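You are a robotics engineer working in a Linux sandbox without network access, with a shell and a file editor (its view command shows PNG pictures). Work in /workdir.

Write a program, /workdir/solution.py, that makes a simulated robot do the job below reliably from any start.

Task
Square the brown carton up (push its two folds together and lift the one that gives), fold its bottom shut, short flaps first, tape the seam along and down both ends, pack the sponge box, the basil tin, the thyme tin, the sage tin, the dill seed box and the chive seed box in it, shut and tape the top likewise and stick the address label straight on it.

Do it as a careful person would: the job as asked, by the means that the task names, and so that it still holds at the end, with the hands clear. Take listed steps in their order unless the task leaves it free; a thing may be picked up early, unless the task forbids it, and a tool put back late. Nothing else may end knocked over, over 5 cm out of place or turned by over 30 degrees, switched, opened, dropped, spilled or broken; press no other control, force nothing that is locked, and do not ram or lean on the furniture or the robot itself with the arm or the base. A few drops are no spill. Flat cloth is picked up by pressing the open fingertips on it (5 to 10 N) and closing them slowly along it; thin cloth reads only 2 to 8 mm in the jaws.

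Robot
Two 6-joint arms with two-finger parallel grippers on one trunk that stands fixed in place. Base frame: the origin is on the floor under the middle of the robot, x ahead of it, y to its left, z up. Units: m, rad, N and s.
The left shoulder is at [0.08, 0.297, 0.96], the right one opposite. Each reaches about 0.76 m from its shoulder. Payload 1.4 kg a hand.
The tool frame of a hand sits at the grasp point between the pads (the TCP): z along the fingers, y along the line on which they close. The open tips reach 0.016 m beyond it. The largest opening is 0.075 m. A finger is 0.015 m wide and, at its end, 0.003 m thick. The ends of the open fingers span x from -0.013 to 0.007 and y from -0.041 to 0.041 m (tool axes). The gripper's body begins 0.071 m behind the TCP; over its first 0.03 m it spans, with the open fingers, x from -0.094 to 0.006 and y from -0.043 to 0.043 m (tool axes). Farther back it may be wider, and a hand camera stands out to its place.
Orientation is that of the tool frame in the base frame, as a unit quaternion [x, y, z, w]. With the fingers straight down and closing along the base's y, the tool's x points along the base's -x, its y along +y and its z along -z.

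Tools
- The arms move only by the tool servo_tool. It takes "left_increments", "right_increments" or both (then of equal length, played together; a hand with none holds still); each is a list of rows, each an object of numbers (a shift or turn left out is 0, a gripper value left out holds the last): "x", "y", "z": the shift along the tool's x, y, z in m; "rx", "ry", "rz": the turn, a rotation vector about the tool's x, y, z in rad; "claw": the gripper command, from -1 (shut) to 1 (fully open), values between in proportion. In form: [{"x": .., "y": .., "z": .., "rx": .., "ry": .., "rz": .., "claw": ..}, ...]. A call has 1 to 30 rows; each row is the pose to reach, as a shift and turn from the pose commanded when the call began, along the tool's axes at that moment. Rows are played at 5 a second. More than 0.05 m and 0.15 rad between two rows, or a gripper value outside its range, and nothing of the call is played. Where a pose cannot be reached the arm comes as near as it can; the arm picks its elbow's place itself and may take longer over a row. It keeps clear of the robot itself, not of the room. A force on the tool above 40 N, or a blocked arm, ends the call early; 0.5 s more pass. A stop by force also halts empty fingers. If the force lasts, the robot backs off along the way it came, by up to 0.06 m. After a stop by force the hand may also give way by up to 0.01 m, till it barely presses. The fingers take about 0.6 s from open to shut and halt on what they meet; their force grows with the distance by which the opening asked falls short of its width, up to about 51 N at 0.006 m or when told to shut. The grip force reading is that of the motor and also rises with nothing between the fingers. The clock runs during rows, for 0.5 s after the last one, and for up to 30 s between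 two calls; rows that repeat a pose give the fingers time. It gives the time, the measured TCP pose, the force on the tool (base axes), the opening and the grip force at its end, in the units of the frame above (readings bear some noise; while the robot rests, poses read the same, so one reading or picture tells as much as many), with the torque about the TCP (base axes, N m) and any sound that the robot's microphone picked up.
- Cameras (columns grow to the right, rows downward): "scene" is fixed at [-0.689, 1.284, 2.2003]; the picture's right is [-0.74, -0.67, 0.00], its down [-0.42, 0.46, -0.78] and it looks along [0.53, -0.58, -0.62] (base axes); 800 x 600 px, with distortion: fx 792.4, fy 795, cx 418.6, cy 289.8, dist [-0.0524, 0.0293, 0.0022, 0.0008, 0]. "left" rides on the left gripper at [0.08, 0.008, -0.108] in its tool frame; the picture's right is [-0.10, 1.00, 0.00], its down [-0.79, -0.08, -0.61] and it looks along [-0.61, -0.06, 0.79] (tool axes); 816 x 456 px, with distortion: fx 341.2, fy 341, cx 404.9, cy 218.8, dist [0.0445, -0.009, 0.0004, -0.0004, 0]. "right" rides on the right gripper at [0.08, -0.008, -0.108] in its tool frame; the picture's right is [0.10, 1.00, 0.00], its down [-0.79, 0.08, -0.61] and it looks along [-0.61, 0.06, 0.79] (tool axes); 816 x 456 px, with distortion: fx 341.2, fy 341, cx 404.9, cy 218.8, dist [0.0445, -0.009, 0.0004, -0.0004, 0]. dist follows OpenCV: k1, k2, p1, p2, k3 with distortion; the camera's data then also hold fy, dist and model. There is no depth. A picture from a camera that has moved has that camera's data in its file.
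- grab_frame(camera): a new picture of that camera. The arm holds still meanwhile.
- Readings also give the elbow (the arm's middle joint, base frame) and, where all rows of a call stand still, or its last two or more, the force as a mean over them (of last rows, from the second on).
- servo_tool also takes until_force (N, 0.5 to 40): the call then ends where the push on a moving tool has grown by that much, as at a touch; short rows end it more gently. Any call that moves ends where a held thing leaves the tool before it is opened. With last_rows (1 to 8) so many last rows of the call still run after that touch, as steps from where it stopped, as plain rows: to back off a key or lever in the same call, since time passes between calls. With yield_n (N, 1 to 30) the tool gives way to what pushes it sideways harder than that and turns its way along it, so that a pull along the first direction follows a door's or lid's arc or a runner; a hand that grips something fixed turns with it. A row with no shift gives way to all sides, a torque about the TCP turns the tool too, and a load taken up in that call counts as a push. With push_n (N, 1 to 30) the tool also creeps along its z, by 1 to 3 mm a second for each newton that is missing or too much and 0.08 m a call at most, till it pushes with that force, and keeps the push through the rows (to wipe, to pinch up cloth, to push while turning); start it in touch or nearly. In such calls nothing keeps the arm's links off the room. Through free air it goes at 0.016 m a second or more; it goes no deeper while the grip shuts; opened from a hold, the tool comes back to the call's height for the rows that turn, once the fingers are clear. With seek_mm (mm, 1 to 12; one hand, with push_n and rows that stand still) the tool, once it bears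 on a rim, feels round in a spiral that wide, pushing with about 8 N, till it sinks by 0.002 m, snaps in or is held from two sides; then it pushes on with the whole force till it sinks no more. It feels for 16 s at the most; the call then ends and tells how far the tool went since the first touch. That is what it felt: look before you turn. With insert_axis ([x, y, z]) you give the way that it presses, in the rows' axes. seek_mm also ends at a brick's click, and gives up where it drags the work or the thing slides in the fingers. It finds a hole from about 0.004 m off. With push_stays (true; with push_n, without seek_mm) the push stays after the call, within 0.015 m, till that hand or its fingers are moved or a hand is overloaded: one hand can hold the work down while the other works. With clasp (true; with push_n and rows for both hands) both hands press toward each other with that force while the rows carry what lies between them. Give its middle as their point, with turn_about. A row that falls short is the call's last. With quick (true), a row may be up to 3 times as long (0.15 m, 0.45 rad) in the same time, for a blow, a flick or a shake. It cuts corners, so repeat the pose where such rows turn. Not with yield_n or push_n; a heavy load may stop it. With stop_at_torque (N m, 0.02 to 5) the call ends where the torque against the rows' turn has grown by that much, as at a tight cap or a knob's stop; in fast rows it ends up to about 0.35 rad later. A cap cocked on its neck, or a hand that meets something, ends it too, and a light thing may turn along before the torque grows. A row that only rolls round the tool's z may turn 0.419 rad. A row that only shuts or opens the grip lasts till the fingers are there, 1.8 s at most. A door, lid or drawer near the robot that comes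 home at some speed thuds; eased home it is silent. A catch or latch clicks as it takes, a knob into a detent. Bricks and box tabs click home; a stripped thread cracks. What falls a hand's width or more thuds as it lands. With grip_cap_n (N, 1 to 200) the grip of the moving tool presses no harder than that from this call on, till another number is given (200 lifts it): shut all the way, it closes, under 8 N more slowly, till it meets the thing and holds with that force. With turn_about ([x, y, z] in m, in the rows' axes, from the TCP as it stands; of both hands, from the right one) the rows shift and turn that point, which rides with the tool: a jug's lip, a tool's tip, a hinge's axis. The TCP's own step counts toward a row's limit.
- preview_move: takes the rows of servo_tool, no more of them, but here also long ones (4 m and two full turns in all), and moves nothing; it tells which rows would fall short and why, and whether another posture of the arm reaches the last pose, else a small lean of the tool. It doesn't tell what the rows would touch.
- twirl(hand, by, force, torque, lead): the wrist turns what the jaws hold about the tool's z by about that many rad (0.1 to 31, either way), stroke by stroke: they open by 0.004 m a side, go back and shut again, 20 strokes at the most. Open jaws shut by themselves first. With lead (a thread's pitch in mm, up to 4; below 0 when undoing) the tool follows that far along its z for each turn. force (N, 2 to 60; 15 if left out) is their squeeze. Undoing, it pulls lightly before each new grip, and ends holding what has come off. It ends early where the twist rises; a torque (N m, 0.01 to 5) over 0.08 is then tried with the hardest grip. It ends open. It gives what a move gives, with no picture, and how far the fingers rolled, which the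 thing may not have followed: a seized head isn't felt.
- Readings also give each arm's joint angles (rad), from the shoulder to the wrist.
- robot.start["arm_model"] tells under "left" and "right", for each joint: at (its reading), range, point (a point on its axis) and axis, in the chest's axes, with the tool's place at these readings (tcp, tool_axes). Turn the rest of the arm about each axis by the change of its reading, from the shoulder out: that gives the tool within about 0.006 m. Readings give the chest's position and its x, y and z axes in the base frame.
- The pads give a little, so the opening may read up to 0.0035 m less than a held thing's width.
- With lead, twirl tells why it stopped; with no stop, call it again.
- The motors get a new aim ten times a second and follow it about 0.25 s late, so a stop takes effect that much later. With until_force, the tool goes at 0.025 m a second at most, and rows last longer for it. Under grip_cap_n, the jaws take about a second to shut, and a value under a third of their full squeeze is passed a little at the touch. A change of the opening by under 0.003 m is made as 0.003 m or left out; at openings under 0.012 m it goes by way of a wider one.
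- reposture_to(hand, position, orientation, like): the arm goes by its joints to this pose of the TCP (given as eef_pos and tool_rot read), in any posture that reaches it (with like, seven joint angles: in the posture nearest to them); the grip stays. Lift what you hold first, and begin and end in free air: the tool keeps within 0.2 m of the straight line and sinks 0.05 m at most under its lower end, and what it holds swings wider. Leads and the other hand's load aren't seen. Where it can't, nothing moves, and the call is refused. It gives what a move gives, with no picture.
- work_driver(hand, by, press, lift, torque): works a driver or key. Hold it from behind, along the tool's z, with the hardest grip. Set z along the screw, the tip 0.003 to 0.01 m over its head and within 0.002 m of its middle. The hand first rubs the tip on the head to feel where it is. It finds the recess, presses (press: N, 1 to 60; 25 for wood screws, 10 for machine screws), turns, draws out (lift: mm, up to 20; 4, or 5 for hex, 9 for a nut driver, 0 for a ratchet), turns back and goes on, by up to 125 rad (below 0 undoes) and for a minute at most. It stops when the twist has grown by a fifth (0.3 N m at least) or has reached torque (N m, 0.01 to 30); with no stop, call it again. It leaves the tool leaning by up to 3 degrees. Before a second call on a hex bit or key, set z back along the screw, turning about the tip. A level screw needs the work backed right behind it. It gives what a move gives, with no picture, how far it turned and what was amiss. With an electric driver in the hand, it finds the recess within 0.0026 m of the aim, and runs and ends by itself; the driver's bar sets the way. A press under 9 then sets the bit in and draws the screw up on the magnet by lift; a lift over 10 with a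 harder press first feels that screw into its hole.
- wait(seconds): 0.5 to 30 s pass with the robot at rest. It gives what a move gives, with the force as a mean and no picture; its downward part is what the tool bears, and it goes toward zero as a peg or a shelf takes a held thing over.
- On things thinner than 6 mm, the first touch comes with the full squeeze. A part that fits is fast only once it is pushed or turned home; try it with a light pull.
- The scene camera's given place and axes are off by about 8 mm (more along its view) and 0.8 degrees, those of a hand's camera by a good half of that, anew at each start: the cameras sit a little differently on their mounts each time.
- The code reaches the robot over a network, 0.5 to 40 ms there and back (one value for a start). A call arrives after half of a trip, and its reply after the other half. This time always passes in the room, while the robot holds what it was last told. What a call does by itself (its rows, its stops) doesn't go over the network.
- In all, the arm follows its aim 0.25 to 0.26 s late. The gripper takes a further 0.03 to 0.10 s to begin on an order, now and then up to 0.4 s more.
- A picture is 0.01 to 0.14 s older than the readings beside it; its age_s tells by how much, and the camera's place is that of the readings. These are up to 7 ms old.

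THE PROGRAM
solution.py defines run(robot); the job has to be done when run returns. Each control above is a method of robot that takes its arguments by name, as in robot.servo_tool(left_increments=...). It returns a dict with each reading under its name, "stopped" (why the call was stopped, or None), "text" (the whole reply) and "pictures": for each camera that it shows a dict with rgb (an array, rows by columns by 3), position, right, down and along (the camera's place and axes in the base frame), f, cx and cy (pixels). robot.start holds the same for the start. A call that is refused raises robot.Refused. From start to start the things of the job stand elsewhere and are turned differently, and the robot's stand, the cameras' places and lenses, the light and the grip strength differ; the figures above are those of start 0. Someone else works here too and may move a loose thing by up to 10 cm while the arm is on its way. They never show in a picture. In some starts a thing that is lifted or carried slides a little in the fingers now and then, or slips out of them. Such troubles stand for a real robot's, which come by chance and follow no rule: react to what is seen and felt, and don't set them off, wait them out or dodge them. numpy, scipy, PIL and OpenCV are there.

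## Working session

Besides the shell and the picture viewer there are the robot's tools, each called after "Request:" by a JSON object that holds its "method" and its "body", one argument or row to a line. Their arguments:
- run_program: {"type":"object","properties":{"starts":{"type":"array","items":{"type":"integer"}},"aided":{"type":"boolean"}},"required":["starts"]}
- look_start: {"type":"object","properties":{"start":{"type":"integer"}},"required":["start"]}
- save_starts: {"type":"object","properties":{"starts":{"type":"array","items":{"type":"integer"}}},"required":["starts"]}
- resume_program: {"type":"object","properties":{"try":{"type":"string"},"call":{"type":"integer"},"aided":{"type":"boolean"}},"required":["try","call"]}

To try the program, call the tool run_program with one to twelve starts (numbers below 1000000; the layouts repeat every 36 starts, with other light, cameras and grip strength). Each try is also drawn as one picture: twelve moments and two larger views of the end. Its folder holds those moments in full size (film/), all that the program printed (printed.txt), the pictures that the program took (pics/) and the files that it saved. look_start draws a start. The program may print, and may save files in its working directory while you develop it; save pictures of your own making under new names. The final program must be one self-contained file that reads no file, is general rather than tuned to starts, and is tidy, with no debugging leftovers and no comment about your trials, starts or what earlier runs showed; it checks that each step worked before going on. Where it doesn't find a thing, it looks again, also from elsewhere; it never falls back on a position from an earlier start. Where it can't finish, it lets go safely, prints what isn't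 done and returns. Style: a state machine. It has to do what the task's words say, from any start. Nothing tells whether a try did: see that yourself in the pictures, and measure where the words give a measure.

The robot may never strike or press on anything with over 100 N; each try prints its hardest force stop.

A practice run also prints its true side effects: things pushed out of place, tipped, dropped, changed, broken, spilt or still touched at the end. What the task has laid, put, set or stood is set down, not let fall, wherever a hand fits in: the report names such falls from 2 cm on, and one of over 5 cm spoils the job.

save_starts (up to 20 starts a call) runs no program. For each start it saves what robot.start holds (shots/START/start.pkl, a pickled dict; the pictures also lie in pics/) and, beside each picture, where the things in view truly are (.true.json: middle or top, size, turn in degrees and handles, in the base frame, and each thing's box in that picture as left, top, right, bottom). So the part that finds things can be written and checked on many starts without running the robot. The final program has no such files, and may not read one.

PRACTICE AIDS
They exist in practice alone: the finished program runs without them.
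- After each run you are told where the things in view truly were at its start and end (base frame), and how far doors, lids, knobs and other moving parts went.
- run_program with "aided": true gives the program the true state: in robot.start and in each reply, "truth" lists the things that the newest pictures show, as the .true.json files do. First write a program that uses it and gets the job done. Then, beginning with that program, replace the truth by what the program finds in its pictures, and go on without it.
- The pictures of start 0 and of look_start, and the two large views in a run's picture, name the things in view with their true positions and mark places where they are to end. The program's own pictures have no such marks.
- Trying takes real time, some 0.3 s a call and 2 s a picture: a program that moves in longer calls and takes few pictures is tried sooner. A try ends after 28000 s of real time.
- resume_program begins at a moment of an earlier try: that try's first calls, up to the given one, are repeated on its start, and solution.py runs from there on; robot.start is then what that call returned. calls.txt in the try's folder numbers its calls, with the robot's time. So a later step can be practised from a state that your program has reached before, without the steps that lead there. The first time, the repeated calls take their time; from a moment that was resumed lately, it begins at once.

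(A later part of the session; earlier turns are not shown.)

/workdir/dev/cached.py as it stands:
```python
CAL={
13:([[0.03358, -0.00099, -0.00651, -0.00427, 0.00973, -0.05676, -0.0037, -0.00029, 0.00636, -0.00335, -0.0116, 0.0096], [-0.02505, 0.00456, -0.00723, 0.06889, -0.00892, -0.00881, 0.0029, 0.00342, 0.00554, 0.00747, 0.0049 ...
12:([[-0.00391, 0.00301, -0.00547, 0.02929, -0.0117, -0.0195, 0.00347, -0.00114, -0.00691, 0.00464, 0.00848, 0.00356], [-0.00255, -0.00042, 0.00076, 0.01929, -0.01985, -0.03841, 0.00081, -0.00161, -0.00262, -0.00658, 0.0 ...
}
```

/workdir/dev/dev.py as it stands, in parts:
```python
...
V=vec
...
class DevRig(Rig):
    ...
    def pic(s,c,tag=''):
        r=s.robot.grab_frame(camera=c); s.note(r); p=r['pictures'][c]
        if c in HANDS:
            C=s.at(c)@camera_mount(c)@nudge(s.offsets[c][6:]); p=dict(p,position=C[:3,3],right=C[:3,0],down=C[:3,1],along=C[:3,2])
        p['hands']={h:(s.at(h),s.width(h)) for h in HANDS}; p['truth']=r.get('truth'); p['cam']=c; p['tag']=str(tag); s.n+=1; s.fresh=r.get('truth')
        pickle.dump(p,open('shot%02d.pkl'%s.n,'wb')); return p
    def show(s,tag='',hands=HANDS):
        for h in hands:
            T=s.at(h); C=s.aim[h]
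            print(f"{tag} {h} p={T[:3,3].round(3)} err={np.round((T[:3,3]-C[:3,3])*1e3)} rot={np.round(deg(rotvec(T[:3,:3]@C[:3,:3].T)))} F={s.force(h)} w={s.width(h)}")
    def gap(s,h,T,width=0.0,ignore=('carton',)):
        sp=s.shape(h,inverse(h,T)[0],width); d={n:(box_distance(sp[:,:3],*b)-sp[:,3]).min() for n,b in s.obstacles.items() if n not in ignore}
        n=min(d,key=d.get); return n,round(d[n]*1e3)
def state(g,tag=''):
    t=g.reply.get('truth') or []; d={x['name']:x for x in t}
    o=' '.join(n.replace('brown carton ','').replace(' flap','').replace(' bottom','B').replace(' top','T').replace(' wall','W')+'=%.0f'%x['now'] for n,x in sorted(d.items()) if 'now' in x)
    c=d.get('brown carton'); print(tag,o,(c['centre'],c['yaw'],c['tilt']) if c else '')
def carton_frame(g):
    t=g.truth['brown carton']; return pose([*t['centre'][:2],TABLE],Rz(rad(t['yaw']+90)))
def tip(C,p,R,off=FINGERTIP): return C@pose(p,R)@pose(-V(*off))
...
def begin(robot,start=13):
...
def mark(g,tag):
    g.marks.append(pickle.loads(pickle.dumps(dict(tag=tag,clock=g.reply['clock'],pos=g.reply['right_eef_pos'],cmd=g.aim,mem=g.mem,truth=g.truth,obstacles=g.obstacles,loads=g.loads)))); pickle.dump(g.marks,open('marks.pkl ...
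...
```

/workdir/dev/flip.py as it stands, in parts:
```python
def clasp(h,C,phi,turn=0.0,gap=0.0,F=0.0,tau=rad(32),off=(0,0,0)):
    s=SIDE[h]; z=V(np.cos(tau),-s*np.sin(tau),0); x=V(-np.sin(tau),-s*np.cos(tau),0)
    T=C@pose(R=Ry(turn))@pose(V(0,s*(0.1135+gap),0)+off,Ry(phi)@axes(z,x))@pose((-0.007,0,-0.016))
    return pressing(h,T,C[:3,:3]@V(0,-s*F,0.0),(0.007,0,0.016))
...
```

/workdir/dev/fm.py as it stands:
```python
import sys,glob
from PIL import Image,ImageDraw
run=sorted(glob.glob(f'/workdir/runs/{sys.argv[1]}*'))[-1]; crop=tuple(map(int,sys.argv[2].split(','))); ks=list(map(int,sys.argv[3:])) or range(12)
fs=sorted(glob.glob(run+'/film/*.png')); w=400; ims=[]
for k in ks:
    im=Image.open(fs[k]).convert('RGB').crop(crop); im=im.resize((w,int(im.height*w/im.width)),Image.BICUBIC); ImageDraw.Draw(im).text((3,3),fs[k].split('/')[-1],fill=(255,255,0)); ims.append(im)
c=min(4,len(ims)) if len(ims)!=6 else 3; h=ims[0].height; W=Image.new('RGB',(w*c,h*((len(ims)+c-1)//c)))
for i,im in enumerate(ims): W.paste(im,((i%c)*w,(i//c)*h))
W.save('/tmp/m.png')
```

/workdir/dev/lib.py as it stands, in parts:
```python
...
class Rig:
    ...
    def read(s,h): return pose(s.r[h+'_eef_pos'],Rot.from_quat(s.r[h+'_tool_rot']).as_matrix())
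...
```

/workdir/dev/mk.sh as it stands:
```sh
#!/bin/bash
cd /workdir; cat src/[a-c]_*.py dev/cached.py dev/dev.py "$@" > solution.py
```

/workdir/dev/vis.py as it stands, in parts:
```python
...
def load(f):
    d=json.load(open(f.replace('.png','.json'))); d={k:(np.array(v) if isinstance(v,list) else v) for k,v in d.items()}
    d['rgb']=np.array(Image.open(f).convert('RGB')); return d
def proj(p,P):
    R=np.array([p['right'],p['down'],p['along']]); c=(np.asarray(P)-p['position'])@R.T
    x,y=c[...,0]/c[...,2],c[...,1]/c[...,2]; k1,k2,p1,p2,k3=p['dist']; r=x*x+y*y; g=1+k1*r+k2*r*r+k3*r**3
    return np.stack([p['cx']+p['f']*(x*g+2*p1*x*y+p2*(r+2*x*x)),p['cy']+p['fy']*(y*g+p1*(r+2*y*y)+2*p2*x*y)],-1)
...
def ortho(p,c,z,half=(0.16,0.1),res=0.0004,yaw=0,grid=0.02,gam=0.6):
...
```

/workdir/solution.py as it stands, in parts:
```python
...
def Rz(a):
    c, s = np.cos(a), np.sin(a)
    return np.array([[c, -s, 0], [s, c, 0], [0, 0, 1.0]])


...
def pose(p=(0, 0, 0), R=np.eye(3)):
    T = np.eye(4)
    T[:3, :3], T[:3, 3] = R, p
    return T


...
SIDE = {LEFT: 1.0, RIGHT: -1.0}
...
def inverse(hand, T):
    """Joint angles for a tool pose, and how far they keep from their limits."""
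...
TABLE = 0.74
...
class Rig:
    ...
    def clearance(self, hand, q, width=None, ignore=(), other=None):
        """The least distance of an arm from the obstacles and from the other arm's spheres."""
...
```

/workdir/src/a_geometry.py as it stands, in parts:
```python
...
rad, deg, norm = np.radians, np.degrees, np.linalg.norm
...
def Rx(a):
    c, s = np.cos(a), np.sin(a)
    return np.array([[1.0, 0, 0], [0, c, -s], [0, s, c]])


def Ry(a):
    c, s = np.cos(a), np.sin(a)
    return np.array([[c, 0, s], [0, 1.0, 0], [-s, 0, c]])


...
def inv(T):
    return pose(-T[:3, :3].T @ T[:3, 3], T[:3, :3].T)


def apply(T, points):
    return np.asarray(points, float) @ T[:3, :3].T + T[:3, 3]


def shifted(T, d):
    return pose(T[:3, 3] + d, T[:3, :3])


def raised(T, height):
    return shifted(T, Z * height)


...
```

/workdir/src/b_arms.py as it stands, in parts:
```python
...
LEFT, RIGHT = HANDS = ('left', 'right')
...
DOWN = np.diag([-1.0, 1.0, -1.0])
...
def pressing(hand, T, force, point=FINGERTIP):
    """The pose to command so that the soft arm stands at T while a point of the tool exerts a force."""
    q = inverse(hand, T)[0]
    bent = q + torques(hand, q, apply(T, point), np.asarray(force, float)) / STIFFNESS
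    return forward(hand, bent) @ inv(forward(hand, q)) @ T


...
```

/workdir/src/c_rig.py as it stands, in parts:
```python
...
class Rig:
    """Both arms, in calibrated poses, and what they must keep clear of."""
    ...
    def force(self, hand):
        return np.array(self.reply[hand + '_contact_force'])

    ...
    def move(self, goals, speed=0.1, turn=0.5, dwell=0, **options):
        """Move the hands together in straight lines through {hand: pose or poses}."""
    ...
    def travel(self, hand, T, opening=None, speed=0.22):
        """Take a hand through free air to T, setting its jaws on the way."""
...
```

Request:
{"method": "resume_program", "body": {
  "try": "016_start13",
  "call": 26,
  "aided": true
}}

```text
start 13: the program ran to its end; ended at 72 s after 13 calls; force stops 0; side effects: none; picture: runs/033_start13/film.png
truly, at the start (base frame, m): brown carton middle [0.397, 0.074, 0.742], turned -80.0 degrees; sponge box middle [0.458, 0.271, 0.77], turned 175.0 degrees; brown carton inside top [0.353, 0.067, 0.818], turned -80.0 degrees; basil tin middle [0.385, 0.453, 0.765], turned 164.0 degrees; thyme tin middle [0.373, 0.366, 0.765], turned 172.0 degrees; sage tin middle [0.361, 0.279, 0.765], turned -180.0 degrees; dill seed box middle [0.482, 0.442, 0.761], turned 169.0 degrees; chive seed box middle [0.471, 0.36, 0.761], turned 172.0 degrees; address label middle [0.402, -0.449, 0.824], turned -90.0 degrees; brown carton front bottom flap middle [0.309, 0.059, 0.742], turned to 0.0 degrees (shut 90.0, open 0.0); brown carton left bottom flap middle [0.307, 0.094, 0.748], turned to 0.0 degrees (shut 90.0, open 0.0); brown carton back bottom flap middle [0.334, -0.089, 0.751], turned to 0.0 degrees (shut 90.0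, open 0.0); goods board middle [0.423, 0.359, 0.744], turned 172.0 degrees; brown carton left wall middle [0.391, 0.109, 0.748], turned to 2.0 degrees (shut 90.0, open 0.0); brown carton back wall middle [0.422, -0.074, 0.751], turned to 178.0 degrees (shut 90.0, open 0.0); brown carton left top flap middle [0.474, 0.123, 0.748], turned to 0.0 degrees (shut 90.0, open 0.0)
truly, at the end (base frame, m): brown carton middle [0.396, -0.005, 0.742], turned -81.0 degrees; sponge box middle [0.458, 0.272, 0.77], turned 175.0 degrees; brown carton inside top [0.352, -0.012, 0.818], turned -81.0 degrees; basil tin middle [0.385, 0.453, 0.765], turned 164.0 degrees; thyme tin middle [0.373, 0.366, 0.765], turned 172.0 degrees; sage tin middle [0.362, 0.279, 0.765], turned -180.0 degrees; dill seed box middle [0.482, 0.442, 0.761], turned 170.0 degrees; chive seed box middle [0.471, 0.361, 0.761], turned 172.0 degrees; address label middle [0.402, -0.449, 0.824], turned -90.0 degrees; brown carton back bottom flap middle [0.322, -0.105, 0.868], turned to 0.0 degrees (shut 90.0, open 0.0); brown carton back wall middle [0.41, -0.09, 0.868], turned to 125.5 degrees (shut 90.0, open 0.0); brown carton right bottom flap middle [0.337, -0.172, 0.804], turned to -0.0 degrees (shut 90.0, open 0.0); brown carton right wall middle [0.421, -0.158, 0.804], turned to 54.5 degrees (shut 90.0, open 0.0); green tape gun middle [0.406, -0.313, 0.778], turned 0.0 degrees; brown carton back top flap middle [0.498, -0.076, 0.867], turned to 1.6 degrees (shut 90.0, open 0.0); brown carton right top flap middle [0.505, -0.144, 0.804], turned to -0.0 degrees (shut 90.0, open 0.0)
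truly, parts that move: brown carton front bottom flap turns from 90 (shut) to 0 (open) degrees: 0 at the start, 0 to 0 on the way, 0 at the end; brown carton left bottom flap turns from 90 (shut) to 0 (open) degrees: 0 at the start, 0 to 0 on the way, 0 at the end; brown carton back bottom flap turns from 90 (shut) to 0 (open) degrees: 0 at the start, 0 to 0 on the way, 0 at the end; brown carton left wall turns from 90 (shut) to 0 (open) degrees: 2 at the start, 2 to 87.8 on the way, 54.5 at the end; brown carton back wall turns from 90 (shut) to 0 (open) degrees: 178 at the start, 92.2 to 178 on the way, 125.5 at the end; brown carton left top flap turns from 90 (shut) to 0 (open) degrees: 0 at the start, 0 to 1.3 on the way, 1.2 at the end; brown carton right wall turns from 90 (shut) to 0 (open) degrees: 85 at the start, 41.6 to 87.8 on the way, 54.5 at the end; brown carton right bottom flap turns from 90 (shut) to 0 (open) degrees: -0 at the start, -0 to -0 on the way, -0 at the end
 resumed 016 over
[(('stand', 13), np.float64(0.09)), (('gun', -6), np.float64(0.45))]
[(('poster', 26), np.float64(0.03)), (('gun', 39), np.float64(0.08))]
clasp left p=[0.381 0.089 0.856] err=[ 4.  9. -6.] rot=[2. 1. 3.] F=[-1.6  8.2 -3.8] w=0.0499
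clasp right p=[ 0.414 -0.158  0.854] err=[ 8. -9. -3.] rot=[-1. -0. -3.] F=[ 3.2 -7.7 -2.3] w=0.0499
 backB=0 backW=93 leftB=0 leftT=0 leftW=87 rightB=-0 rightT=-0 rightW=87 ([0.415, -0.032, 0.744], -79.0, 1)
lift left p=[0.381 0.088 0.886] err=[ 5.  9. -7.] rot=[2. 0. 3.] F=[ 0.9  4.3 -4.3] w=0.0497
lift right p=[ 0.415 -0.159  0.884] err=[  8. -10.  -4.] rot=[-2. -1. -3.] F=[ 3.6 -5.2 -3.9] w=0.0499
 backB=0 backW=92 leftB=0 leftT=0 leftW=88 rightB=-0 rightT=-0 rightW=88 ([0.414, -0.031, 0.742], -79.0, 0)
turned left p=[0.459 0.115 0.899] err=[ 0. -0.  0.] rot=[-0. -0.  0.] F=[-8.4  0.4  0.3] w=0.0499
turned right p=[ 0.465 -0.111  0.906] err=[6. 4. 7.] rot=[ 2. -2. -1.] F=[-0.1 -0.9  2.8] w=0.0499
 backB=0 backT=2 backW=117 leftT=1 leftW=63 rightB=-0 rightT=-0 rightW=63 ([0.409, -0.02, 0.742], -81.0, 0)
 backB=0 backT=2 backW=131 leftT=1 leftW=49 rightB=-0 rightT=-0 rightW=49 ([0.392, -0.003, 0.742], -78.0, 0)
 backB=0 backT=2 backW=138 leftT=1 leftW=42 rightB=-0 rightT=-0 rightW=42 ([0.396, -0.005, 0.742], -80.0, 0)
 backB=0 backT=2 backW=126 leftW=54 rightB=-0 rightT=-0 rightW=54 ([0.396, -0.005, 0.742], -81.0, 0)
MARK stood 72.1
```

```bash
cd /workdir; cat > dev/e11.py <<'E'
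def run(robot):
    g=begin(robot); C=carton_frame(g); g.obstacles['carton']=(raised(C,0.08),V(0.125,0.12,0.08))
    at=lambda z:shifted(raised(C,z),C[:3,1]*-0.008)
    both=lambda C,**k:{h:clasp(h,C,rad(35),off=(0,0,0.02),**k) for h in HANDS}
    for h,T in both(at(0.1),gap=0.03).items(): g.travel(h,T,0.05)
    g.move(both(at(0.0785),gap=0.015),speed=0.08); mark(g,'pre')
    for F in (0,4,8,14):
        g.move(both(at(0.0785),F=F),speed=0.04,dwell=2); g.show(F); state(g)
    g.pic('left'); g.pic('right')
    for z in (0.085,0.095,0.11):
        g.move(both(at(z),F=14),speed=0.03,dwell=2); g.show(z); state(g)
    g.pic('left')
E
dev/mk.sh dev/flip.py dev/e11.py
```

```text
(no output)
```

Request:
{"method": "resume_program", "body": {
  "try": "016_start13",
  "call": 26,
  "aided": true
}}

```text
start 13: the program ran to its end; ended at 64 s after 13 calls; force stops 0; side effects: carton right is still touched; carton left is still touched; picture: runs/034_start13/film.png
truly, at the start (base frame, m): brown carton middle [0.397, 0.074, 0.742], turned -80.0 degrees; sponge box middle [0.458, 0.271, 0.77], turned 175.0 degrees; brown carton inside top [0.353, 0.067, 0.818], turned -80.0 degrees; basil tin middle [0.385, 0.453, 0.765], turned 164.0 degrees; thyme tin middle [0.373, 0.366, 0.765], turned 172.0 degrees; sage tin middle [0.361, 0.279, 0.765], turned -180.0 degrees; dill seed box middle [0.482, 0.442, 0.761], turned 169.0 degrees; chive seed box middle [0.471, 0.36, 0.761], turned 172.0 degrees; address label middle [0.402, -0.449, 0.824], turned -90.0 degrees; brown carton front bottom flap middle [0.309, 0.059, 0.742], turned to 0.0 degrees (shut 90.0, open 0.0); brown carton left bottom flap middle [0.307, 0.094, 0.748], turned to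 0.0 degrees (shut 90.0, open 0.0); brown carton back bottom flap middle [0.334, -0.089, 0.751], turned to 0.0 degrees (shut 90.0, open 0.0); goods board middle [0.423, 0.359, 0.744], turned 172.0 degrees; brown carton left wall middle [0.391, 0.109, 0.748], turned to 2.0 degrees (shut 90.0, open 0.0); brown carton back wall middle [0.422, -0.074, 0.751], turned to 178.0 degrees (shut 90.0, open 0.0); brown carton left top flap middle [0.474, 0.123, 0.748], turned to 0.0 degrees (shut 90.0, open 0.0)
truly, at the end (base frame, m): brown carton middle [0.422, -0.015, 0.796], turned -73.0 degrees; sponge box middle [0.458, 0.272, 0.77], turned 175.0 degrees; brown carton inside top [0.368, 0.008, 0.862], turned -73.0 degrees; basil tin middle [0.385, 0.453, 0.765], turned 164.0 degrees; thyme tin middle [0.373, 0.366, 0.765], turned 172.0 degrees; sage tin middle [0.362, 0.279, 0.765], turned -180.0 degrees; dill seed box middle [0.482, 0.442, 0.761], turned 170.0 degrees; chive seed box middle [0.471, 0.361, 0.761], turned 172.0 degrees; address label middle [0.402, -0.449, 0.824], turned -90.0 degrees; brown carton right bottom flap middle [0.372, -0.145, 0.925], turned to -0.0 degrees (shut 90.0, open 0.0); brown carton right wall middle [0.453, -0.121, 0.925], turned to 50.1 degrees (shut 90.0, open 0.0); brown carton left wall middle [0.397, 0.066, 0.817], turned to 50.1 degrees (shut 90.0, open 0.0); brown carton left bottom flap middle [0.316, 0.042, 0.817], turned to 0.0 degrees (shut 90.0, open 0.0); brown carton back bottom flap middle [0.344, -0.065, 0.946], turned to 0.0 degrees (shut 90.0, open 0.0); brown carton back wall middle [0.429, -0.039, 0.946], turned to 129.9 degrees (shut 90.0, open 0.0); brown carton left top flap middle [0.478, 0.091, 0.817],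 turned to 0.0 degrees (shut 90.0, open 0.0)
truly, parts that move: brown carton front bottom flap turns from 90 (shut) to 0 (open) degrees: 0 at the start, 0 to 0 on the way, 0 at the end; brown carton left bottom flap turns from 90 (shut) to 0 (open) degrees: 0 at the start, 0 to 0 on the way, 0 at the end; brown carton back bottom flap turns from 90 (shut) to 0 (open) degrees: 0 at the start, 0 to 0 on the way, 0 at the end; brown carton left wall turns from 90 (shut) to 0 (open) degrees: 2 at the start, 2 to 85.6 on the way, 50.1 at the end; brown carton back wall turns from 90 (shut) to 0 (open) degrees: 178 at the start, 94.4 to 178 on the way, 129.9 at the end; brown carton left top flap turns from 90 (shut) to 0 (open) degrees: 0 at the start, 0 to 0 on the way, 0 at the end; brown carton right wall turns from 90 (shut) to 0 (open) degrees: 85 at the start, 49.5 to 85.6 on the way, 50.1 at the end; brown carton right bottom flap turns from 90 (shut) to 0 (open) degrees: -0 at the start, -0 to -0 on the way, -0 at the end
 resumed 016 over
MARK pre 53.5
0 left p=[0.384 0.094 0.847] err=[-0.  0.  3.] rot=[ 0. -0.  0.] F=[-1.1  1.9  2.5] w=0.0497
0 right p=[ 0.422 -0.161  0.846] err=[ 2. -1.  2.] rot=[-1. -1.  0.] F=[-0.2 -2.5  4. ] w=0.0499
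 backT=0 backW=96 leftB=0 leftT=0 leftW=84 rightB=-0 rightT=-0 rightW=84 ([0.41, -0.024, 0.742], -82.0, 0)
4 left p=[0.382 0.091 0.847] err=[ 1.  5. -4.] rot=[1. 0. 1.] F=[-0.9  3.4  0.3] w=0.0499
4 right p=[ 0.42  -0.159  0.847] err=[ 7. -5. -1.] rot=[-2. -2. -2.] F=[ 2.4 -2.5  1. ] w=0.0499
 backB=0 backW=94 leftB=0 leftT=0 leftW=86 rightB=-0 rightT=-0 rightW=86 ([0.421, -0.026, 0.742], -75.0, 0)
8 left p=[0.378 0.082 0.851] err=[ 0.  5. -7.] rot=[2. 1. 2.] F=[-0.6  2.6 -3. ] w=0.0499
8 right p=[ 0.414 -0.153  0.851] err=[ 8. -6.  0.] rot=[-1. -1. -2.] F=[ 0.  -2.7  1.4] w=0.0499
 backB=0 backW=112 leftB=0 leftT=0 leftW=68 rightB=-0 rightT=-0 rightW=68 ([0.423, -0.027, 0.772], -74.0, 16)
14 left p=[0.372 0.068 0.866] err=[ 1.  1. -2.] rot=[0. 0. 1.] F=[-1.6  2.4  2.7] w=0.0497
14 right p=[ 0.398 -0.143  0.855] err=[ 3. -3. -1.] rot=[-1. -0. -1.] F=[ 2.4 -1.9 -3.6] w=0.0499
 backB=0 backW=130 leftB=0 leftT=0 leftW=50 rightB=-0 rightW=50 ([0.424, -0.018, 0.792], -72.0, 28)
0.085 left p=[0.373 0.067 0.875] err=[2. 1. 0.] rot=[-0. -0.  1.] F=[ 0.4  0.4 -3.1] w=0.0497
0.085 right p=[ 0.398 -0.142  0.86 ] err=[ 2. -2. -3.] rot=[-1.  0. -1.] F=[ 0.1 -0.4 -4.1] w=0.0499
 backB=0 backW=130 leftB=0 leftT=0 leftW=50 rightB=-0 rightW=50 ([0.424, -0.017, 0.794], -72.0, 28)
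0.095 left p=[0.373 0.068 0.885] err=[1. 1. 0.] rot=[-0. -0.  1.] F=[-1.  -0.2 -2.1] w=0.0497
0.095 right p=[ 0.398 -0.141  0.87 ] err=[ 3. -2. -3.] rot=[-1. -0. -1.] F=[ 3.2 -0.8 -3.5] w=0.0499
 backB=0 backW=130 leftB=0 leftT=0 leftW=50 rightB=-0 rightW=50 ([0.422, -0.016, 0.794], -73.0, 29)
0.11 left p=[0.372 0.068 0.899] err=[ 1.  2. -0.] rot=[-0. -0.  0.] F=[-0.1  0.  -3.4] w=0.0497
0.11 right p=[ 0.398 -0.141  0.885] err=[ 3. -2. -3.] rot=[-1. -0. -1.] F=[ 0.6  0.2 -2. ] w=0.0499
 backB=0 backW=130 leftB=0 leftT=0 leftW=50 rightB=-0 rightW=50 ([0.422, -0.015, 0.796], -73.0, 29)
```

```bash
cd /workdir; python3 dev/sm.py 034 1 2 -c 2 -s 0.8
```

```text
(no output)
```

View /tmp/m.png

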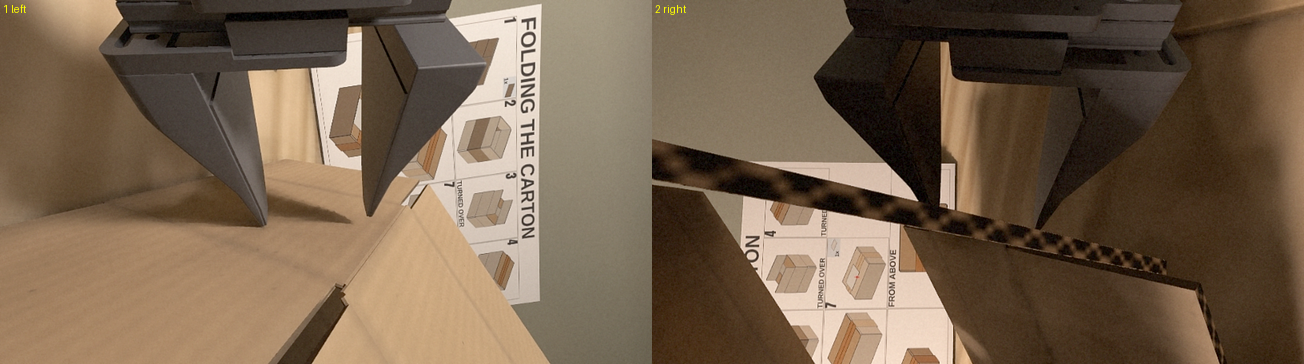

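```bash
cd /workdir
cat > dev/e11.py <<'E'
def run(robot):
    g=begin(robot); C=carton_frame(g)
    R=tip(C,(0.0,-0.2,0.007),Ry(-0.1)@DOWN)
    g.travel(RIGHT,raised(R,0.03),0); g.move({RIGHT:pressing(RIGHT,R,V(0,0,-18))},speed=0.04)
    for name,Rt,off,d in (('end',DOWN,(0,0,0.016),Y),('flat20',Ry(-0.35)@DOWN,(0.007,0,0.016),Y),('flat45',Ry(-0.75)@DOWN,(0.007,0,0.016),Y),('side30',Rx(-0.5)@DOWN,(0,0,0.016),X)):
        P=lambda s,z,F:pressing(LEFT,tip(C,V(0.02,0.04,0.007+z)+d*s,Rt,off),V(0,0,-F),off)
        g.travel(LEFT,P(0,0.03,0),0); print(name,g.gap(LEFT,P(0,0,0),ignore=('table',)))
        for z,F in ((0.02,0),(0,8)):
            g.move({LEFT:P(0,z,F)},speed=0.03); o=[]
            for s in (0.03,-0.03,0.03,0):
                g.move({LEFT:P(s,z,F)},speed=0.04,dwell=1); p=apply(inv(C)@g.at(LEFT),off); o.append((round((p-V(0.02,0.04,0))@d*1e3-s*1e3,1),round(p[2]*1e3,1),round(g.force(LEFT)@C[:3,:3]@d,1),g.force(LEFT)[2]))
            print(F,[tuple(map(float,x)) for x in o],g.truth['brown carton']['centre'])
        g.move({LEFT:P(0,0.03,0)})
E
dev/mk.sh dev/e11.py
```

```text
(no output)
```

Request:
{"method": "run_program", "body": {
  "starts": [13],
  "aided": true
}}

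```text
start 13: the program ran to its end; ended at 92 s after 50 calls; force stops 0; side effects: carton back is still touched; picture: runs/035_start13/film.png
truly, at the start (base frame, m): brown carton middle [0.397, 0.074, 0.742], turned -80.0 degrees; sponge box middle [0.458, 0.271, 0.77], turned 175.0 degrees; brown carton inside top [0.353, 0.067, 0.818], turned -80.0 degrees; basil tin middle [0.385, 0.453, 0.765], turned 164.0 degrees; thyme tin middle [0.373, 0.366, 0.765], turned 172.0 degrees; sage tin middle [0.361, 0.279, 0.765], turned -180.0 degrees; dill seed box middle [0.482, 0.442, 0.761], turned 169.0 degrees; chive seed box middle [0.471, 0.36, 0.761], turned 172.0 degrees; address label middle [0.402, -0.449, 0.824], turned -90.0 degrees; brown carton front bottom flap middle [0.309, 0.059, 0.742], turned to 0.0 degrees (shut 90.0, open 0.0); brown carton left bottom flap middle [0.307, 0.094, 0.748], turned to 0.0 degrees (shut 90.0, open 0.0); brown carton back bottom flap middle [0.334, -0.089, 0.751], turned to 0.0 degrees (shut 90.0, open 0.0); goods board middle [0.423, 0.359, 0.744], turned 172.0 degrees; brown carton left wall middle [0.391, 0.109, 0.748], turned to 2.0 degrees (shut 90.0, open 0.0); brown carton back wall middle [0.422, -0.074, 0.751], turned to 178.0 degrees (shut 90.0, open 0.0); brown carton left top flap middle [0.474, 0.123, 0.748], turned to 0.0 degrees (shut 90.0, open 0.0)
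truly, at the end (base frame, m): brown carton middle [0.403, 0.076, 0.746], turned -83.0 degrees; sponge box middle [0.458, 0.271, 0.77], turned 175.0 degrees; brown carton inside top [0.359, 0.068, 0.822], turned -83.0 degrees; basil tin middle [0.385, 0.453, 0.765], turned 164.0 degrees; thyme tin middle [0.373, 0.366, 0.765], turned 172.0 degrees; sage tin middle [0.361, 0.279, 0.765], turned -180.0 degrees; dill seed box middle [0.482, 0.442, 0.761], turned 169.0 degrees; chive seed box middle [0.471, 0.36, 0.761], turned 172.0 degrees; address label middle [0.402, -0.449, 0.824], turned -90.0 degrees; brown carton left wall middle [0.398, 0.111, 0.753], turned to 2.0 degrees (shut 90.0, open 0.0); brown carton back wall middle [0.42, -0.073, 0.749], turned to 178.0 degrees (shut 90.0, open 0.0); brown carton left top flap middle [0.483, 0.121, 0.753], turned to 0.0 degrees (shut 90.0, open 0.0); brown carton back top flap middle [0.509, -0.062, 0.749], turned to 0.0 degrees (shut 90.0, open 0.0); brown carton front top flap middle [0.491, 0.087, 0.746], turned to 0.1 degrees (shut 90.0, open 0.0); brown carton left bottom flap middle [0.314, 0.101, 0.753], turned to 0.0 degrees (shut 90.0, open 0.0); brown carton back bottom flap middle [0.332, -0.083, 0.749], turned to 0.0 degrees (shut 90.0, open 0.0)
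truly, parts that move: brown carton front bottom flap turns from 90 (shut) to 0 (open) degrees: 0 at the start, 0 to 0.1 on the way, 0.1 at the end; brown carton left bottom flap turns from 90 (shut) to 0 (open) degrees: 0 at the start, 0 to 0 on the way, 0 at the end; brown carton back bottom flap turns from 90 (shut) to 0 (open) degrees: 0 at the start, 0 to 0 on the way, 0 at the end; brown carton left wall turns from 90 (shut) to 0 (open) degrees: 2 at the start, 2 to 2 on the way, 2 at the end; brown carton back wall turns from 90 (shut) to 0 (open) degrees: 178 at the start, 178 to 178 on the way, 178 at the end; brown carton left top flap turns from 90 (shut) to 0 (open) degrees: 0 at the start, 0 to 0 on the way, 0 at the end; brown carton back top flap turns from 90 (shut) to 0 (open) degrees: 0 at the start, 0 to 0 on the way, 0 at the end; brown carton front top flap turns from 90 (shut) to 0 (open) degrees: 0 at the start, 0 to 0.1 on the way, 0.1 at the end
end ('stand', 69)
0 [(-0.5, 25.7, -2.6, -1.5), (0.3, 26.6, 3.9, -0.1), (-0.0, 25.4, -2.8, -0.9), (0.8, 27.5, 3.2, 0.7)] [0.397, 0.074, 0.746]
8 [(-23.2, 9.3, -6.9, 12.5), (27.7, 10.1, 10.0, 14.5), (-23.0, 10.3, -7.5, 11.3), (1.2, 10.3, 2.6, 16.0)] [0.396, 0.074, 0.744]
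flat20 ('stand', 81)
0 [(1.1, 25.5, -2.4, -1.1), (0.1, 25.2, 3.7, 2.1), (0.3, 25.6, -2.7, -0.9), (-1.8, 27.2, 2.5, 1.2)] [0.396, 0.074, 0.746]
8 [(-23.4, 9.4, -7.0, 12.5), (29.5, 7.7, 9.1, 16.3), (-23.2, 8.6, -6.8, 12.7), (3.0, 7.5, 3.2, 16.3)] [0.397, 0.074, 0.742]
flat45 ('stand', 82)
0 [(0.8, 26.9, -2.3, -1.0), (-0.1, 27.7, 2.8, 0.9), (1.6, 25.8, -1.8, -2.7), (-1.3, 28.6, 3.2, 0.6)] [0.397, 0.074, 0.746]
8 [(-19.6, 8.4, -5.8, 10.6), (33.1, 6.0, 7.7, 15.9), (-19.7, 9.6, -5.7, 9.7), (6.1, 7.1, 3.3, 15.9)] [0.401, 0.076, 0.742]
side30 ('sponge box', 33)
0 [(1.4, 27.6, -4.8, 1.6), (-1.2, 25.9, 2.8, -2.6), (0.7, 27.4, -5.0, 1.9), (-0.6, 25.4, 3.5, -2.2)] [0.401, 0.076, 0.746]
8 [(-27.0, 8.8, -7.1, 15.1), (24.4, 7.5, 6.2, 20.3), (-26.3, 8.7, -7.8, 14.7), (0.2, 7.4, 4.7, 18.6)] [0.403, 0.076, 0.742]
```

```bash
cd /workdir; ls runs/034_start13/film; python3 dev/fm.py 034 150,110,470,400 5 7 9 11
```

```text
00_43s.png
01_43s.png
02_43s.png
03_43s.png
04_48s.png
05_48s.png
06_54s.png
07_54s.png
08_59s.png
09_59s.png
10_64s.png
11_64s.png
```

View /tmp/m.png

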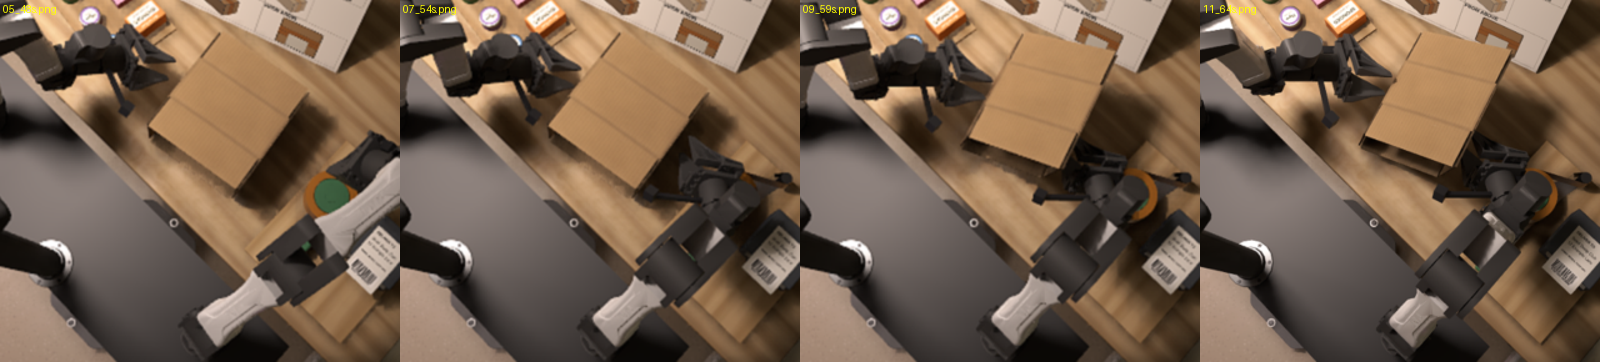

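```bash
cd /workdir; grep -n "" runs/034_start13/calls.txt | sed -n '26,34p'; cat > dev/e11.py <<'E'
def run(robot):
    g=begin(robot); C=carton_frame(g); g.obstacles['carton']=(raised(C,0.08),V(0.125,0.12,0.08))
    at=lambda z:shifted(raised(C,z),C[:3,1]*-0.008)
    both=lambda C,**k:{h:clasp(h,C,rad(35),off=(0,0,0.02),**k) for h in HANDS}
    g.move(both(at(0.0785),gap=0.015),claw={h:-1 for h in HANDS},dwell=4)
    for F in (0,3,6):
        g.move(both(at(0.0785),F=F),speed=0.04,dwell=2); g.show(F); state(g)
    for z in (0.09,0.11,0.14):
        g.move(both(at(z),F=6),speed=0.03,dwell=2); g.show(z); state(g)
    g.reply=robot.wait(seconds=5); state(g)
    g.pic('left'); g.pic('right')
E
dev/mk.sh dev/flip.py dev/e11.py
```

```text
26:26 42.7 s grab_frame
27:27 48.5 s servo_tool
28:28 52.6 s servo_tool
29:29 53.5 s servo_tool
30:30 54.9 s servo_tool
31:31 56.2 s servo_tool
32:32 57.6 s servo_tool
33:33 59.1 s servo_tool
34:34 59.2 s grab_frame
```

Request:
{"method": "resume_program", "body": {
  "try": "034_start13",
  "call": 29,
  "aided": true
}}

```text
start 13: the program ran to its end; ended at 70 s after 10 calls; force stops 0; side effects: none; picture: runs/036_start13/film.png
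truly, at the start (base frame, m): brown carton middle [0.397, 0.074, 0.742], turned -80.0 degrees; sponge box middle [0.458, 0.271, 0.77], turned 175.0 degrees; brown carton inside top [0.353, 0.067, 0.818], turned -80.0 degrees; basil tin middle [0.385, 0.453, 0.765], turned 164.0 degrees; thyme tin middle [0.373, 0.366, 0.765], turned 172.0 degrees; sage tin middle [0.361, 0.279, 0.765], turned -180.0 degrees; dill seed box middle [0.482, 0.442, 0.761], turned 169.0 degrees; chive seed box middle [0.471, 0.36, 0.761], turned 172.0 degrees; address label middle [0.402, -0.449, 0.824], turned -90.0 degrees; brown carton front bottom flap middle [0.309, 0.059, 0.742], turned to 0.0 degrees (shut 90.0, open 0.0); brown carton left bottom flap middle [0.307, 0.094, 0.748], turned to 0.0 degrees (shut 90.0, open 0.0); brown carton back bottom flap middle [0.334, -0.089, 0.751], turned to 0.0 degrees (shut 90.0, open 0.0); goods board middle [0.423, 0.359, 0.744], turned 172.0 degrees; brown carton left wall middle [0.391, 0.109, 0.748], turned to 2.0 degrees (shut 90.0, open 0.0); brown carton back wall middle [0.422, -0.074, 0.751], turned to 178.0 degrees (shut 90.0, open 0.0); brown carton left top flap middle [0.474, 0.123, 0.748], turned to 0.0 degrees (shut 90.0, open 0.0)
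truly, at the end (base frame, m): brown carton middle [0.407, 0.014, 0.742], turned -80.0 degrees; sponge box middle [0.458, 0.272, 0.77], turned 175.0 degrees; basil tin middle [0.385, 0.453, 0.765], turned 164.0 degrees; thyme tin middle [0.373, 0.366, 0.765], turned 172.0 degrees; dill seed box middle [0.482, 0.442, 0.761], turned 170.0 degrees; chive seed box middle [0.471, 0.361, 0.761], turned 172.0 degrees; address label middle [0.402, -0.449, 0.824], turned -90.0 degrees; brown carton right wall middle [0.429, -0.116, 0.816], turned to 74.6 degrees (shut 90.0, open 0.0); brown carton left wall middle [0.391, 0.104, 0.817], turned to 74.6 degrees (shut 90.0, open 0.0); brown carton back wall middle [0.414, -0.025, 0.89], turned to 105.4 degrees (shut 90.0, open 0.0); brown carton right bottom flap middle [0.346, -0.13, 0.815], turned to -0.0 degrees (shut 90.0, open 0.0); brown carton left bottom flap middle [0.307, 0.09, 0.817], turned to 0.0 degrees (shut 90.0, open 0.0); brown carton right top flap middle [0.513, -0.101, 0.815], turned to -0.0 degrees (shut 90.0, open 0.0); brown carton back bottom flap middle [0.326, -0.041, 0.89], turned to 0.0 degrees (shut 90.0, open 0.0); brown carton left top flap middle [0.475, 0.119, 0.817], turned to 0.0 degrees (shut 90.0, open 0.0); brown carton back top flap middle [0.501, -0.01, 0.89], turned to 0.0 degrees (shut 90.0, open 0.0)
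truly, parts that move: brown carton front bottom flap turns from 90 (shut) to 0 (open) degrees: 0 at the start, 0 to 0 on the way, 0 at the end; brown carton left bottom flap turns from 90 (shut) to 0 (open) degrees: 0 at the start, 0 to 0 on the way, 0 at the end; brown carton back bottom flap turns from 90 (shut) to 0 (open) degrees: 0 at the start, 0 to 0 on the way, 0 at the end; brown carton left wall turns from 90 (shut) to 0 (open) degrees: 2 at the start, 2 to 85 on the way, 74.6 at the end; brown carton back wall turns from 90 (shut) to 0 (open) degrees: 178 at the start, 95 to 178 on the way, 105.4 at the end; brown carton left top flap turns from 90 (shut) to 0 (open) degrees: 0 at the start, 0 to 0 on the way, 0 at the end; brown carton right wall turns from 90 (shut) to 0 (open) degrees: 85 at the start, 65.5 to 85 on the way, 74.6 at the end; brown carton right bottom flap turns from 90 (shut) to 0 (open) degrees: -0 at the start, -0 to -0 on the way, -0 at the end
 resumed 034 pre
0 left p=[0.384 0.093 0.846] err=[-0. -0.  2.] rot=[ 0. -0. -0.] F=[-0.5  1.1  1.6] w=0.0
0 right p=[ 0.417 -0.159  0.843] err=[-3.  0. -1.] rot=[0. 0. 0.] F=[ 1.6 -0.9 -2.6] w=0.0
 backT=0 backW=95 leftB=0 leftT=0 leftW=85 rightB=-0 rightT=-0 rightW=85 ([0.409, -0.024, 0.742], -82.0, 0)
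3 left p=[0.383 0.091 0.847] err=[ 1.  3. -2.] rot=[1. 0. 1.] F=[-0.8  4.  -3.2] w=0.0
3 right p=[ 0.417 -0.158  0.844] err=[ 2. -3. -2.] rot=[-1.  0. -1.] F=[ 1.1 -2.4 -2.7] w=0.0
 backT=0 backW=96 leftB=0 leftT=0 leftW=84 rightB=-0 rightT=-0 rightW=84 ([0.409, -0.024, 0.742], -82.0, 0)
6 left p=[0.38  0.086 0.85 ] err=[ 0.  4. -4.] rot=[1. 0. 1.] F=[-0.9  2.2  4.1] w=0.0
6 right p=[ 0.413 -0.155  0.845] err=[ 4. -4. -4.] rot=[-2.  0. -2.] F=[ 2.  -2.8 -1.9] w=0.0
 backB=0 backW=110 leftB=0 leftT=0 leftW=70 rightB=-0 rightT=-0 rightW=70 ([0.413, -0.014, 0.755], -79.0, 7)
0.09 left p=[0.381 0.083 0.866] err=[2. 2. 0.] rot=[ 0. -0.  1.] F=[-0.1  0.9 -1.1] w=0.0
0.09 right p=[ 0.412 -0.154  0.856] err=[ 3. -4. -5.] rot=[-1.  0. -1.] F=[ 0.1 -1.  -4.1] w=0.0
 backB=0 backW=114 leftB=0 leftT=0 leftW=66 rightB=-0 rightT=-0 rightW=66 ([0.41, -0.006, 0.756], -80.0, 7)
0.11 left p=[0.381 0.084 0.885] err=[ 1.  2. -1.] rot=[ 0. -0.  1.] F=[-1.   0.1 -3.7] w=0.0
0.11 right p=[ 0.412 -0.153  0.877] err=[ 3. -3. -4.] rot=[-1.  0. -1.] F=[ 1.3 -1.7 -2.7] w=0.0
 backB=0 backW=114 leftB=0 leftT=0 leftW=66 rightB=-0 rightT=-0 rightW=66 ([0.41, -0.002, 0.758], -80.0, 8)
0.14 left p=[0.379 0.083 0.916] err=[ 0.  1. -0.] rot=[-0. -0.  0.] F=[ 0.9  0.3 -3.4] w=0.0
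0.14 right p=[ 0.411 -0.151  0.907] err=[ 1. -1. -3.] rot=[-0.  0. -0.] F=[ 0.3  0.2 -3. ] w=0.0
 backB=0 backW=105 leftB=0 leftT=0 leftW=75 rightB=-0 rightT=-0 rightW=75 ([0.407, 0.014, 0.742], -80.0, 0)
 backB=0 backW=105 leftB=0 leftT=0 leftW=75 rightB=-0 rightT=-0 rightW=75 ([0.407, 0.014, 0.742], -80.0, 0)
```

```bash
cd /workdir; cat >> dev/flip.py <<'E'
def pinch(h,C,phi,turn=0.0,splay=0.0,zoff=-0.03,depth=0.012,shear=0.0):
    """C: box centre, bottom toward -X"""
    s=SIDE[h]
    return C@pose(R=Ry(turn))@pose((-0.05,s*0.11,s*shear),Rz(-s*splay))@pose((-0.075+depth,0,zoff),Ry(phi-np.pi/2)@DOWN)
E
dev/mk.sh dev/flip.py; cat > /tmp/scan.py <<'E'
exec(open('/workdir/solution.py').read())
class R: start={h+k:v for h in HANDS for k,v in (('_eef_pos',[.3,0,1]),('_tool_rot',[0,1,0,0]),('_gripper_width',0.03))}
g=Rig(R)
for splay in (0,15,30):
  for cx,cy in ((0.38,0),(0.42,0),(0.46,0),(0.52,0),(0.44,0.1)):
    s=''
    for zoff in (-0.03,0.0):
        C=pose((cx,cy,TABLE+0.0785))
        def ok(h,T):
            q,m=inverse(h,T); return m>0.03 and g.clearance(h,q)>0.005
        s+=' '+''.join('#' if all(ok(h,pinch(h,C,rad(p),0,rad(splay),zoff)) for h in HANDS) else '.' for p in range(10,71,5))
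        C=pose((cx-0.05,cy,TABLE+0.125))
        s+='|'+''.join('#' if all(ok(h,pinch(h,C,rad(p),np.pi/2,rad(splay),zoff)) for h in HANDS) else '.' for p in range(10,71,5))
    print(splay,cx,cy,s)
E
python3 /tmp/scan.py
```

```text
0 0.38 0  .............|#............ .............|.............
0 0.42 0  ............#|............. ............#|.............
0 0.46 0  .....########|............. ..###########|.............
0 0.52 0  .....########|............. ..###########|.............
0 0.44 0.1  .........####|............. .........####|.............
15 0.38 0  .............|##........... .............|##...........
15 0.42 0  ...........##|#............ ...........##|#............
15 0.46 0  .....########|............. ...##########|.............
15 0.52 0  .....########|............. ..###########|.............
15 0.44 0.1  ......#######|#............ .....########|.............
30 0.38 0  .............|###.......... .............|###..........
30 0.42 0  .....########|##........... ....#########|##...........
30 0.46 0  .....########|#............ ...##########|#............
30 0.52 0  .....########|............. ..###########|.............
30 0.44 0.1  .....########|#............ .....########|.............
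```

```bash
cd /workdir; cat > /tmp/p.py <<'E'
import sys; sys.path.insert(0,'dev')
from vis import *
import glob
W=[]
for s in (0,3,5,7,8,9,12,13,14,15,18,19):
    p=load(f'shots/{s}/pics/000_scene.png'); im=ortho(p,(0.5,0),0.74,half=(0.35,0.65),res=0.0033,grid=0.1,gam=0.7); cv2.putText(im,str(s),(180,200),0,0.6,(255,0,0),2); W.append(im)
Image.fromarray(np.vstack([np.hstack(W[i:i+4]) for i in (0,4,8)])).save('/tmp/m.png')
E
python3 /tmp/p.py
```

```text
(no output)
```

View /tmp/m.png

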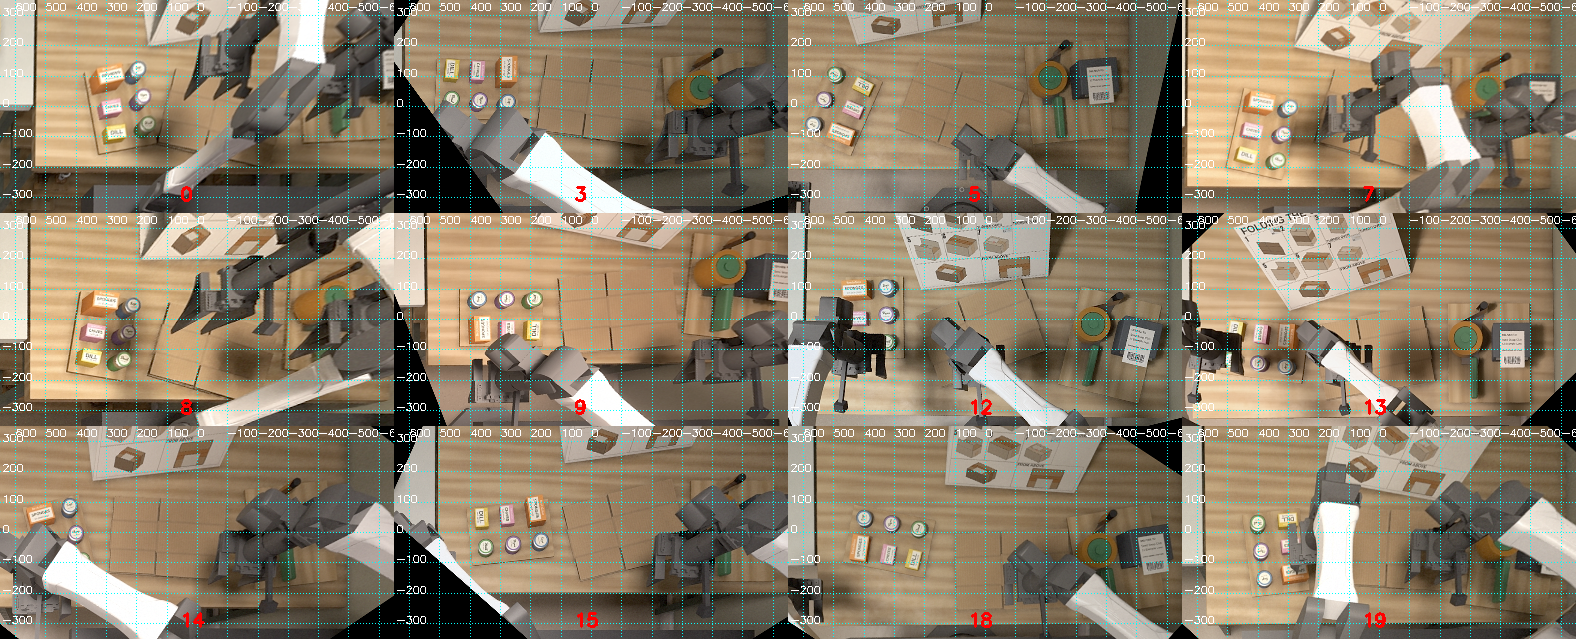

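```bash
cd /workdir; cat > /tmp/p.py <<'E'
import sys; sys.path.insert(0,'dev')
from vis import *
from PIL import ImageDraw
W=Image.new('RGB',(1600,600))
for i,s in enumerate((2,8)):
    p=load(f'shots/{s}/pics/000_scene.png'); im=Image.fromarray((255*(p['rgb']/255.)**0.55).astype('uint8')); d=ImageDraw.Draw(im)
    for z,c in ((0.893,'red'),(0.84,'yellow')):
        P=np.array([(0.15,0.5,z),(0.15,-0.5,z),(-0.1,-0.5,z),(-0.1,0.5,z),(0.15,0.5,z)]); d.line([tuple(x) for x in proj(p,P)],fill=c)
    W.paste(im,(i*800,0))
W.save('/tmp/m.png')
E
python3 /tmp/p.py
```

```text
(no output)
```

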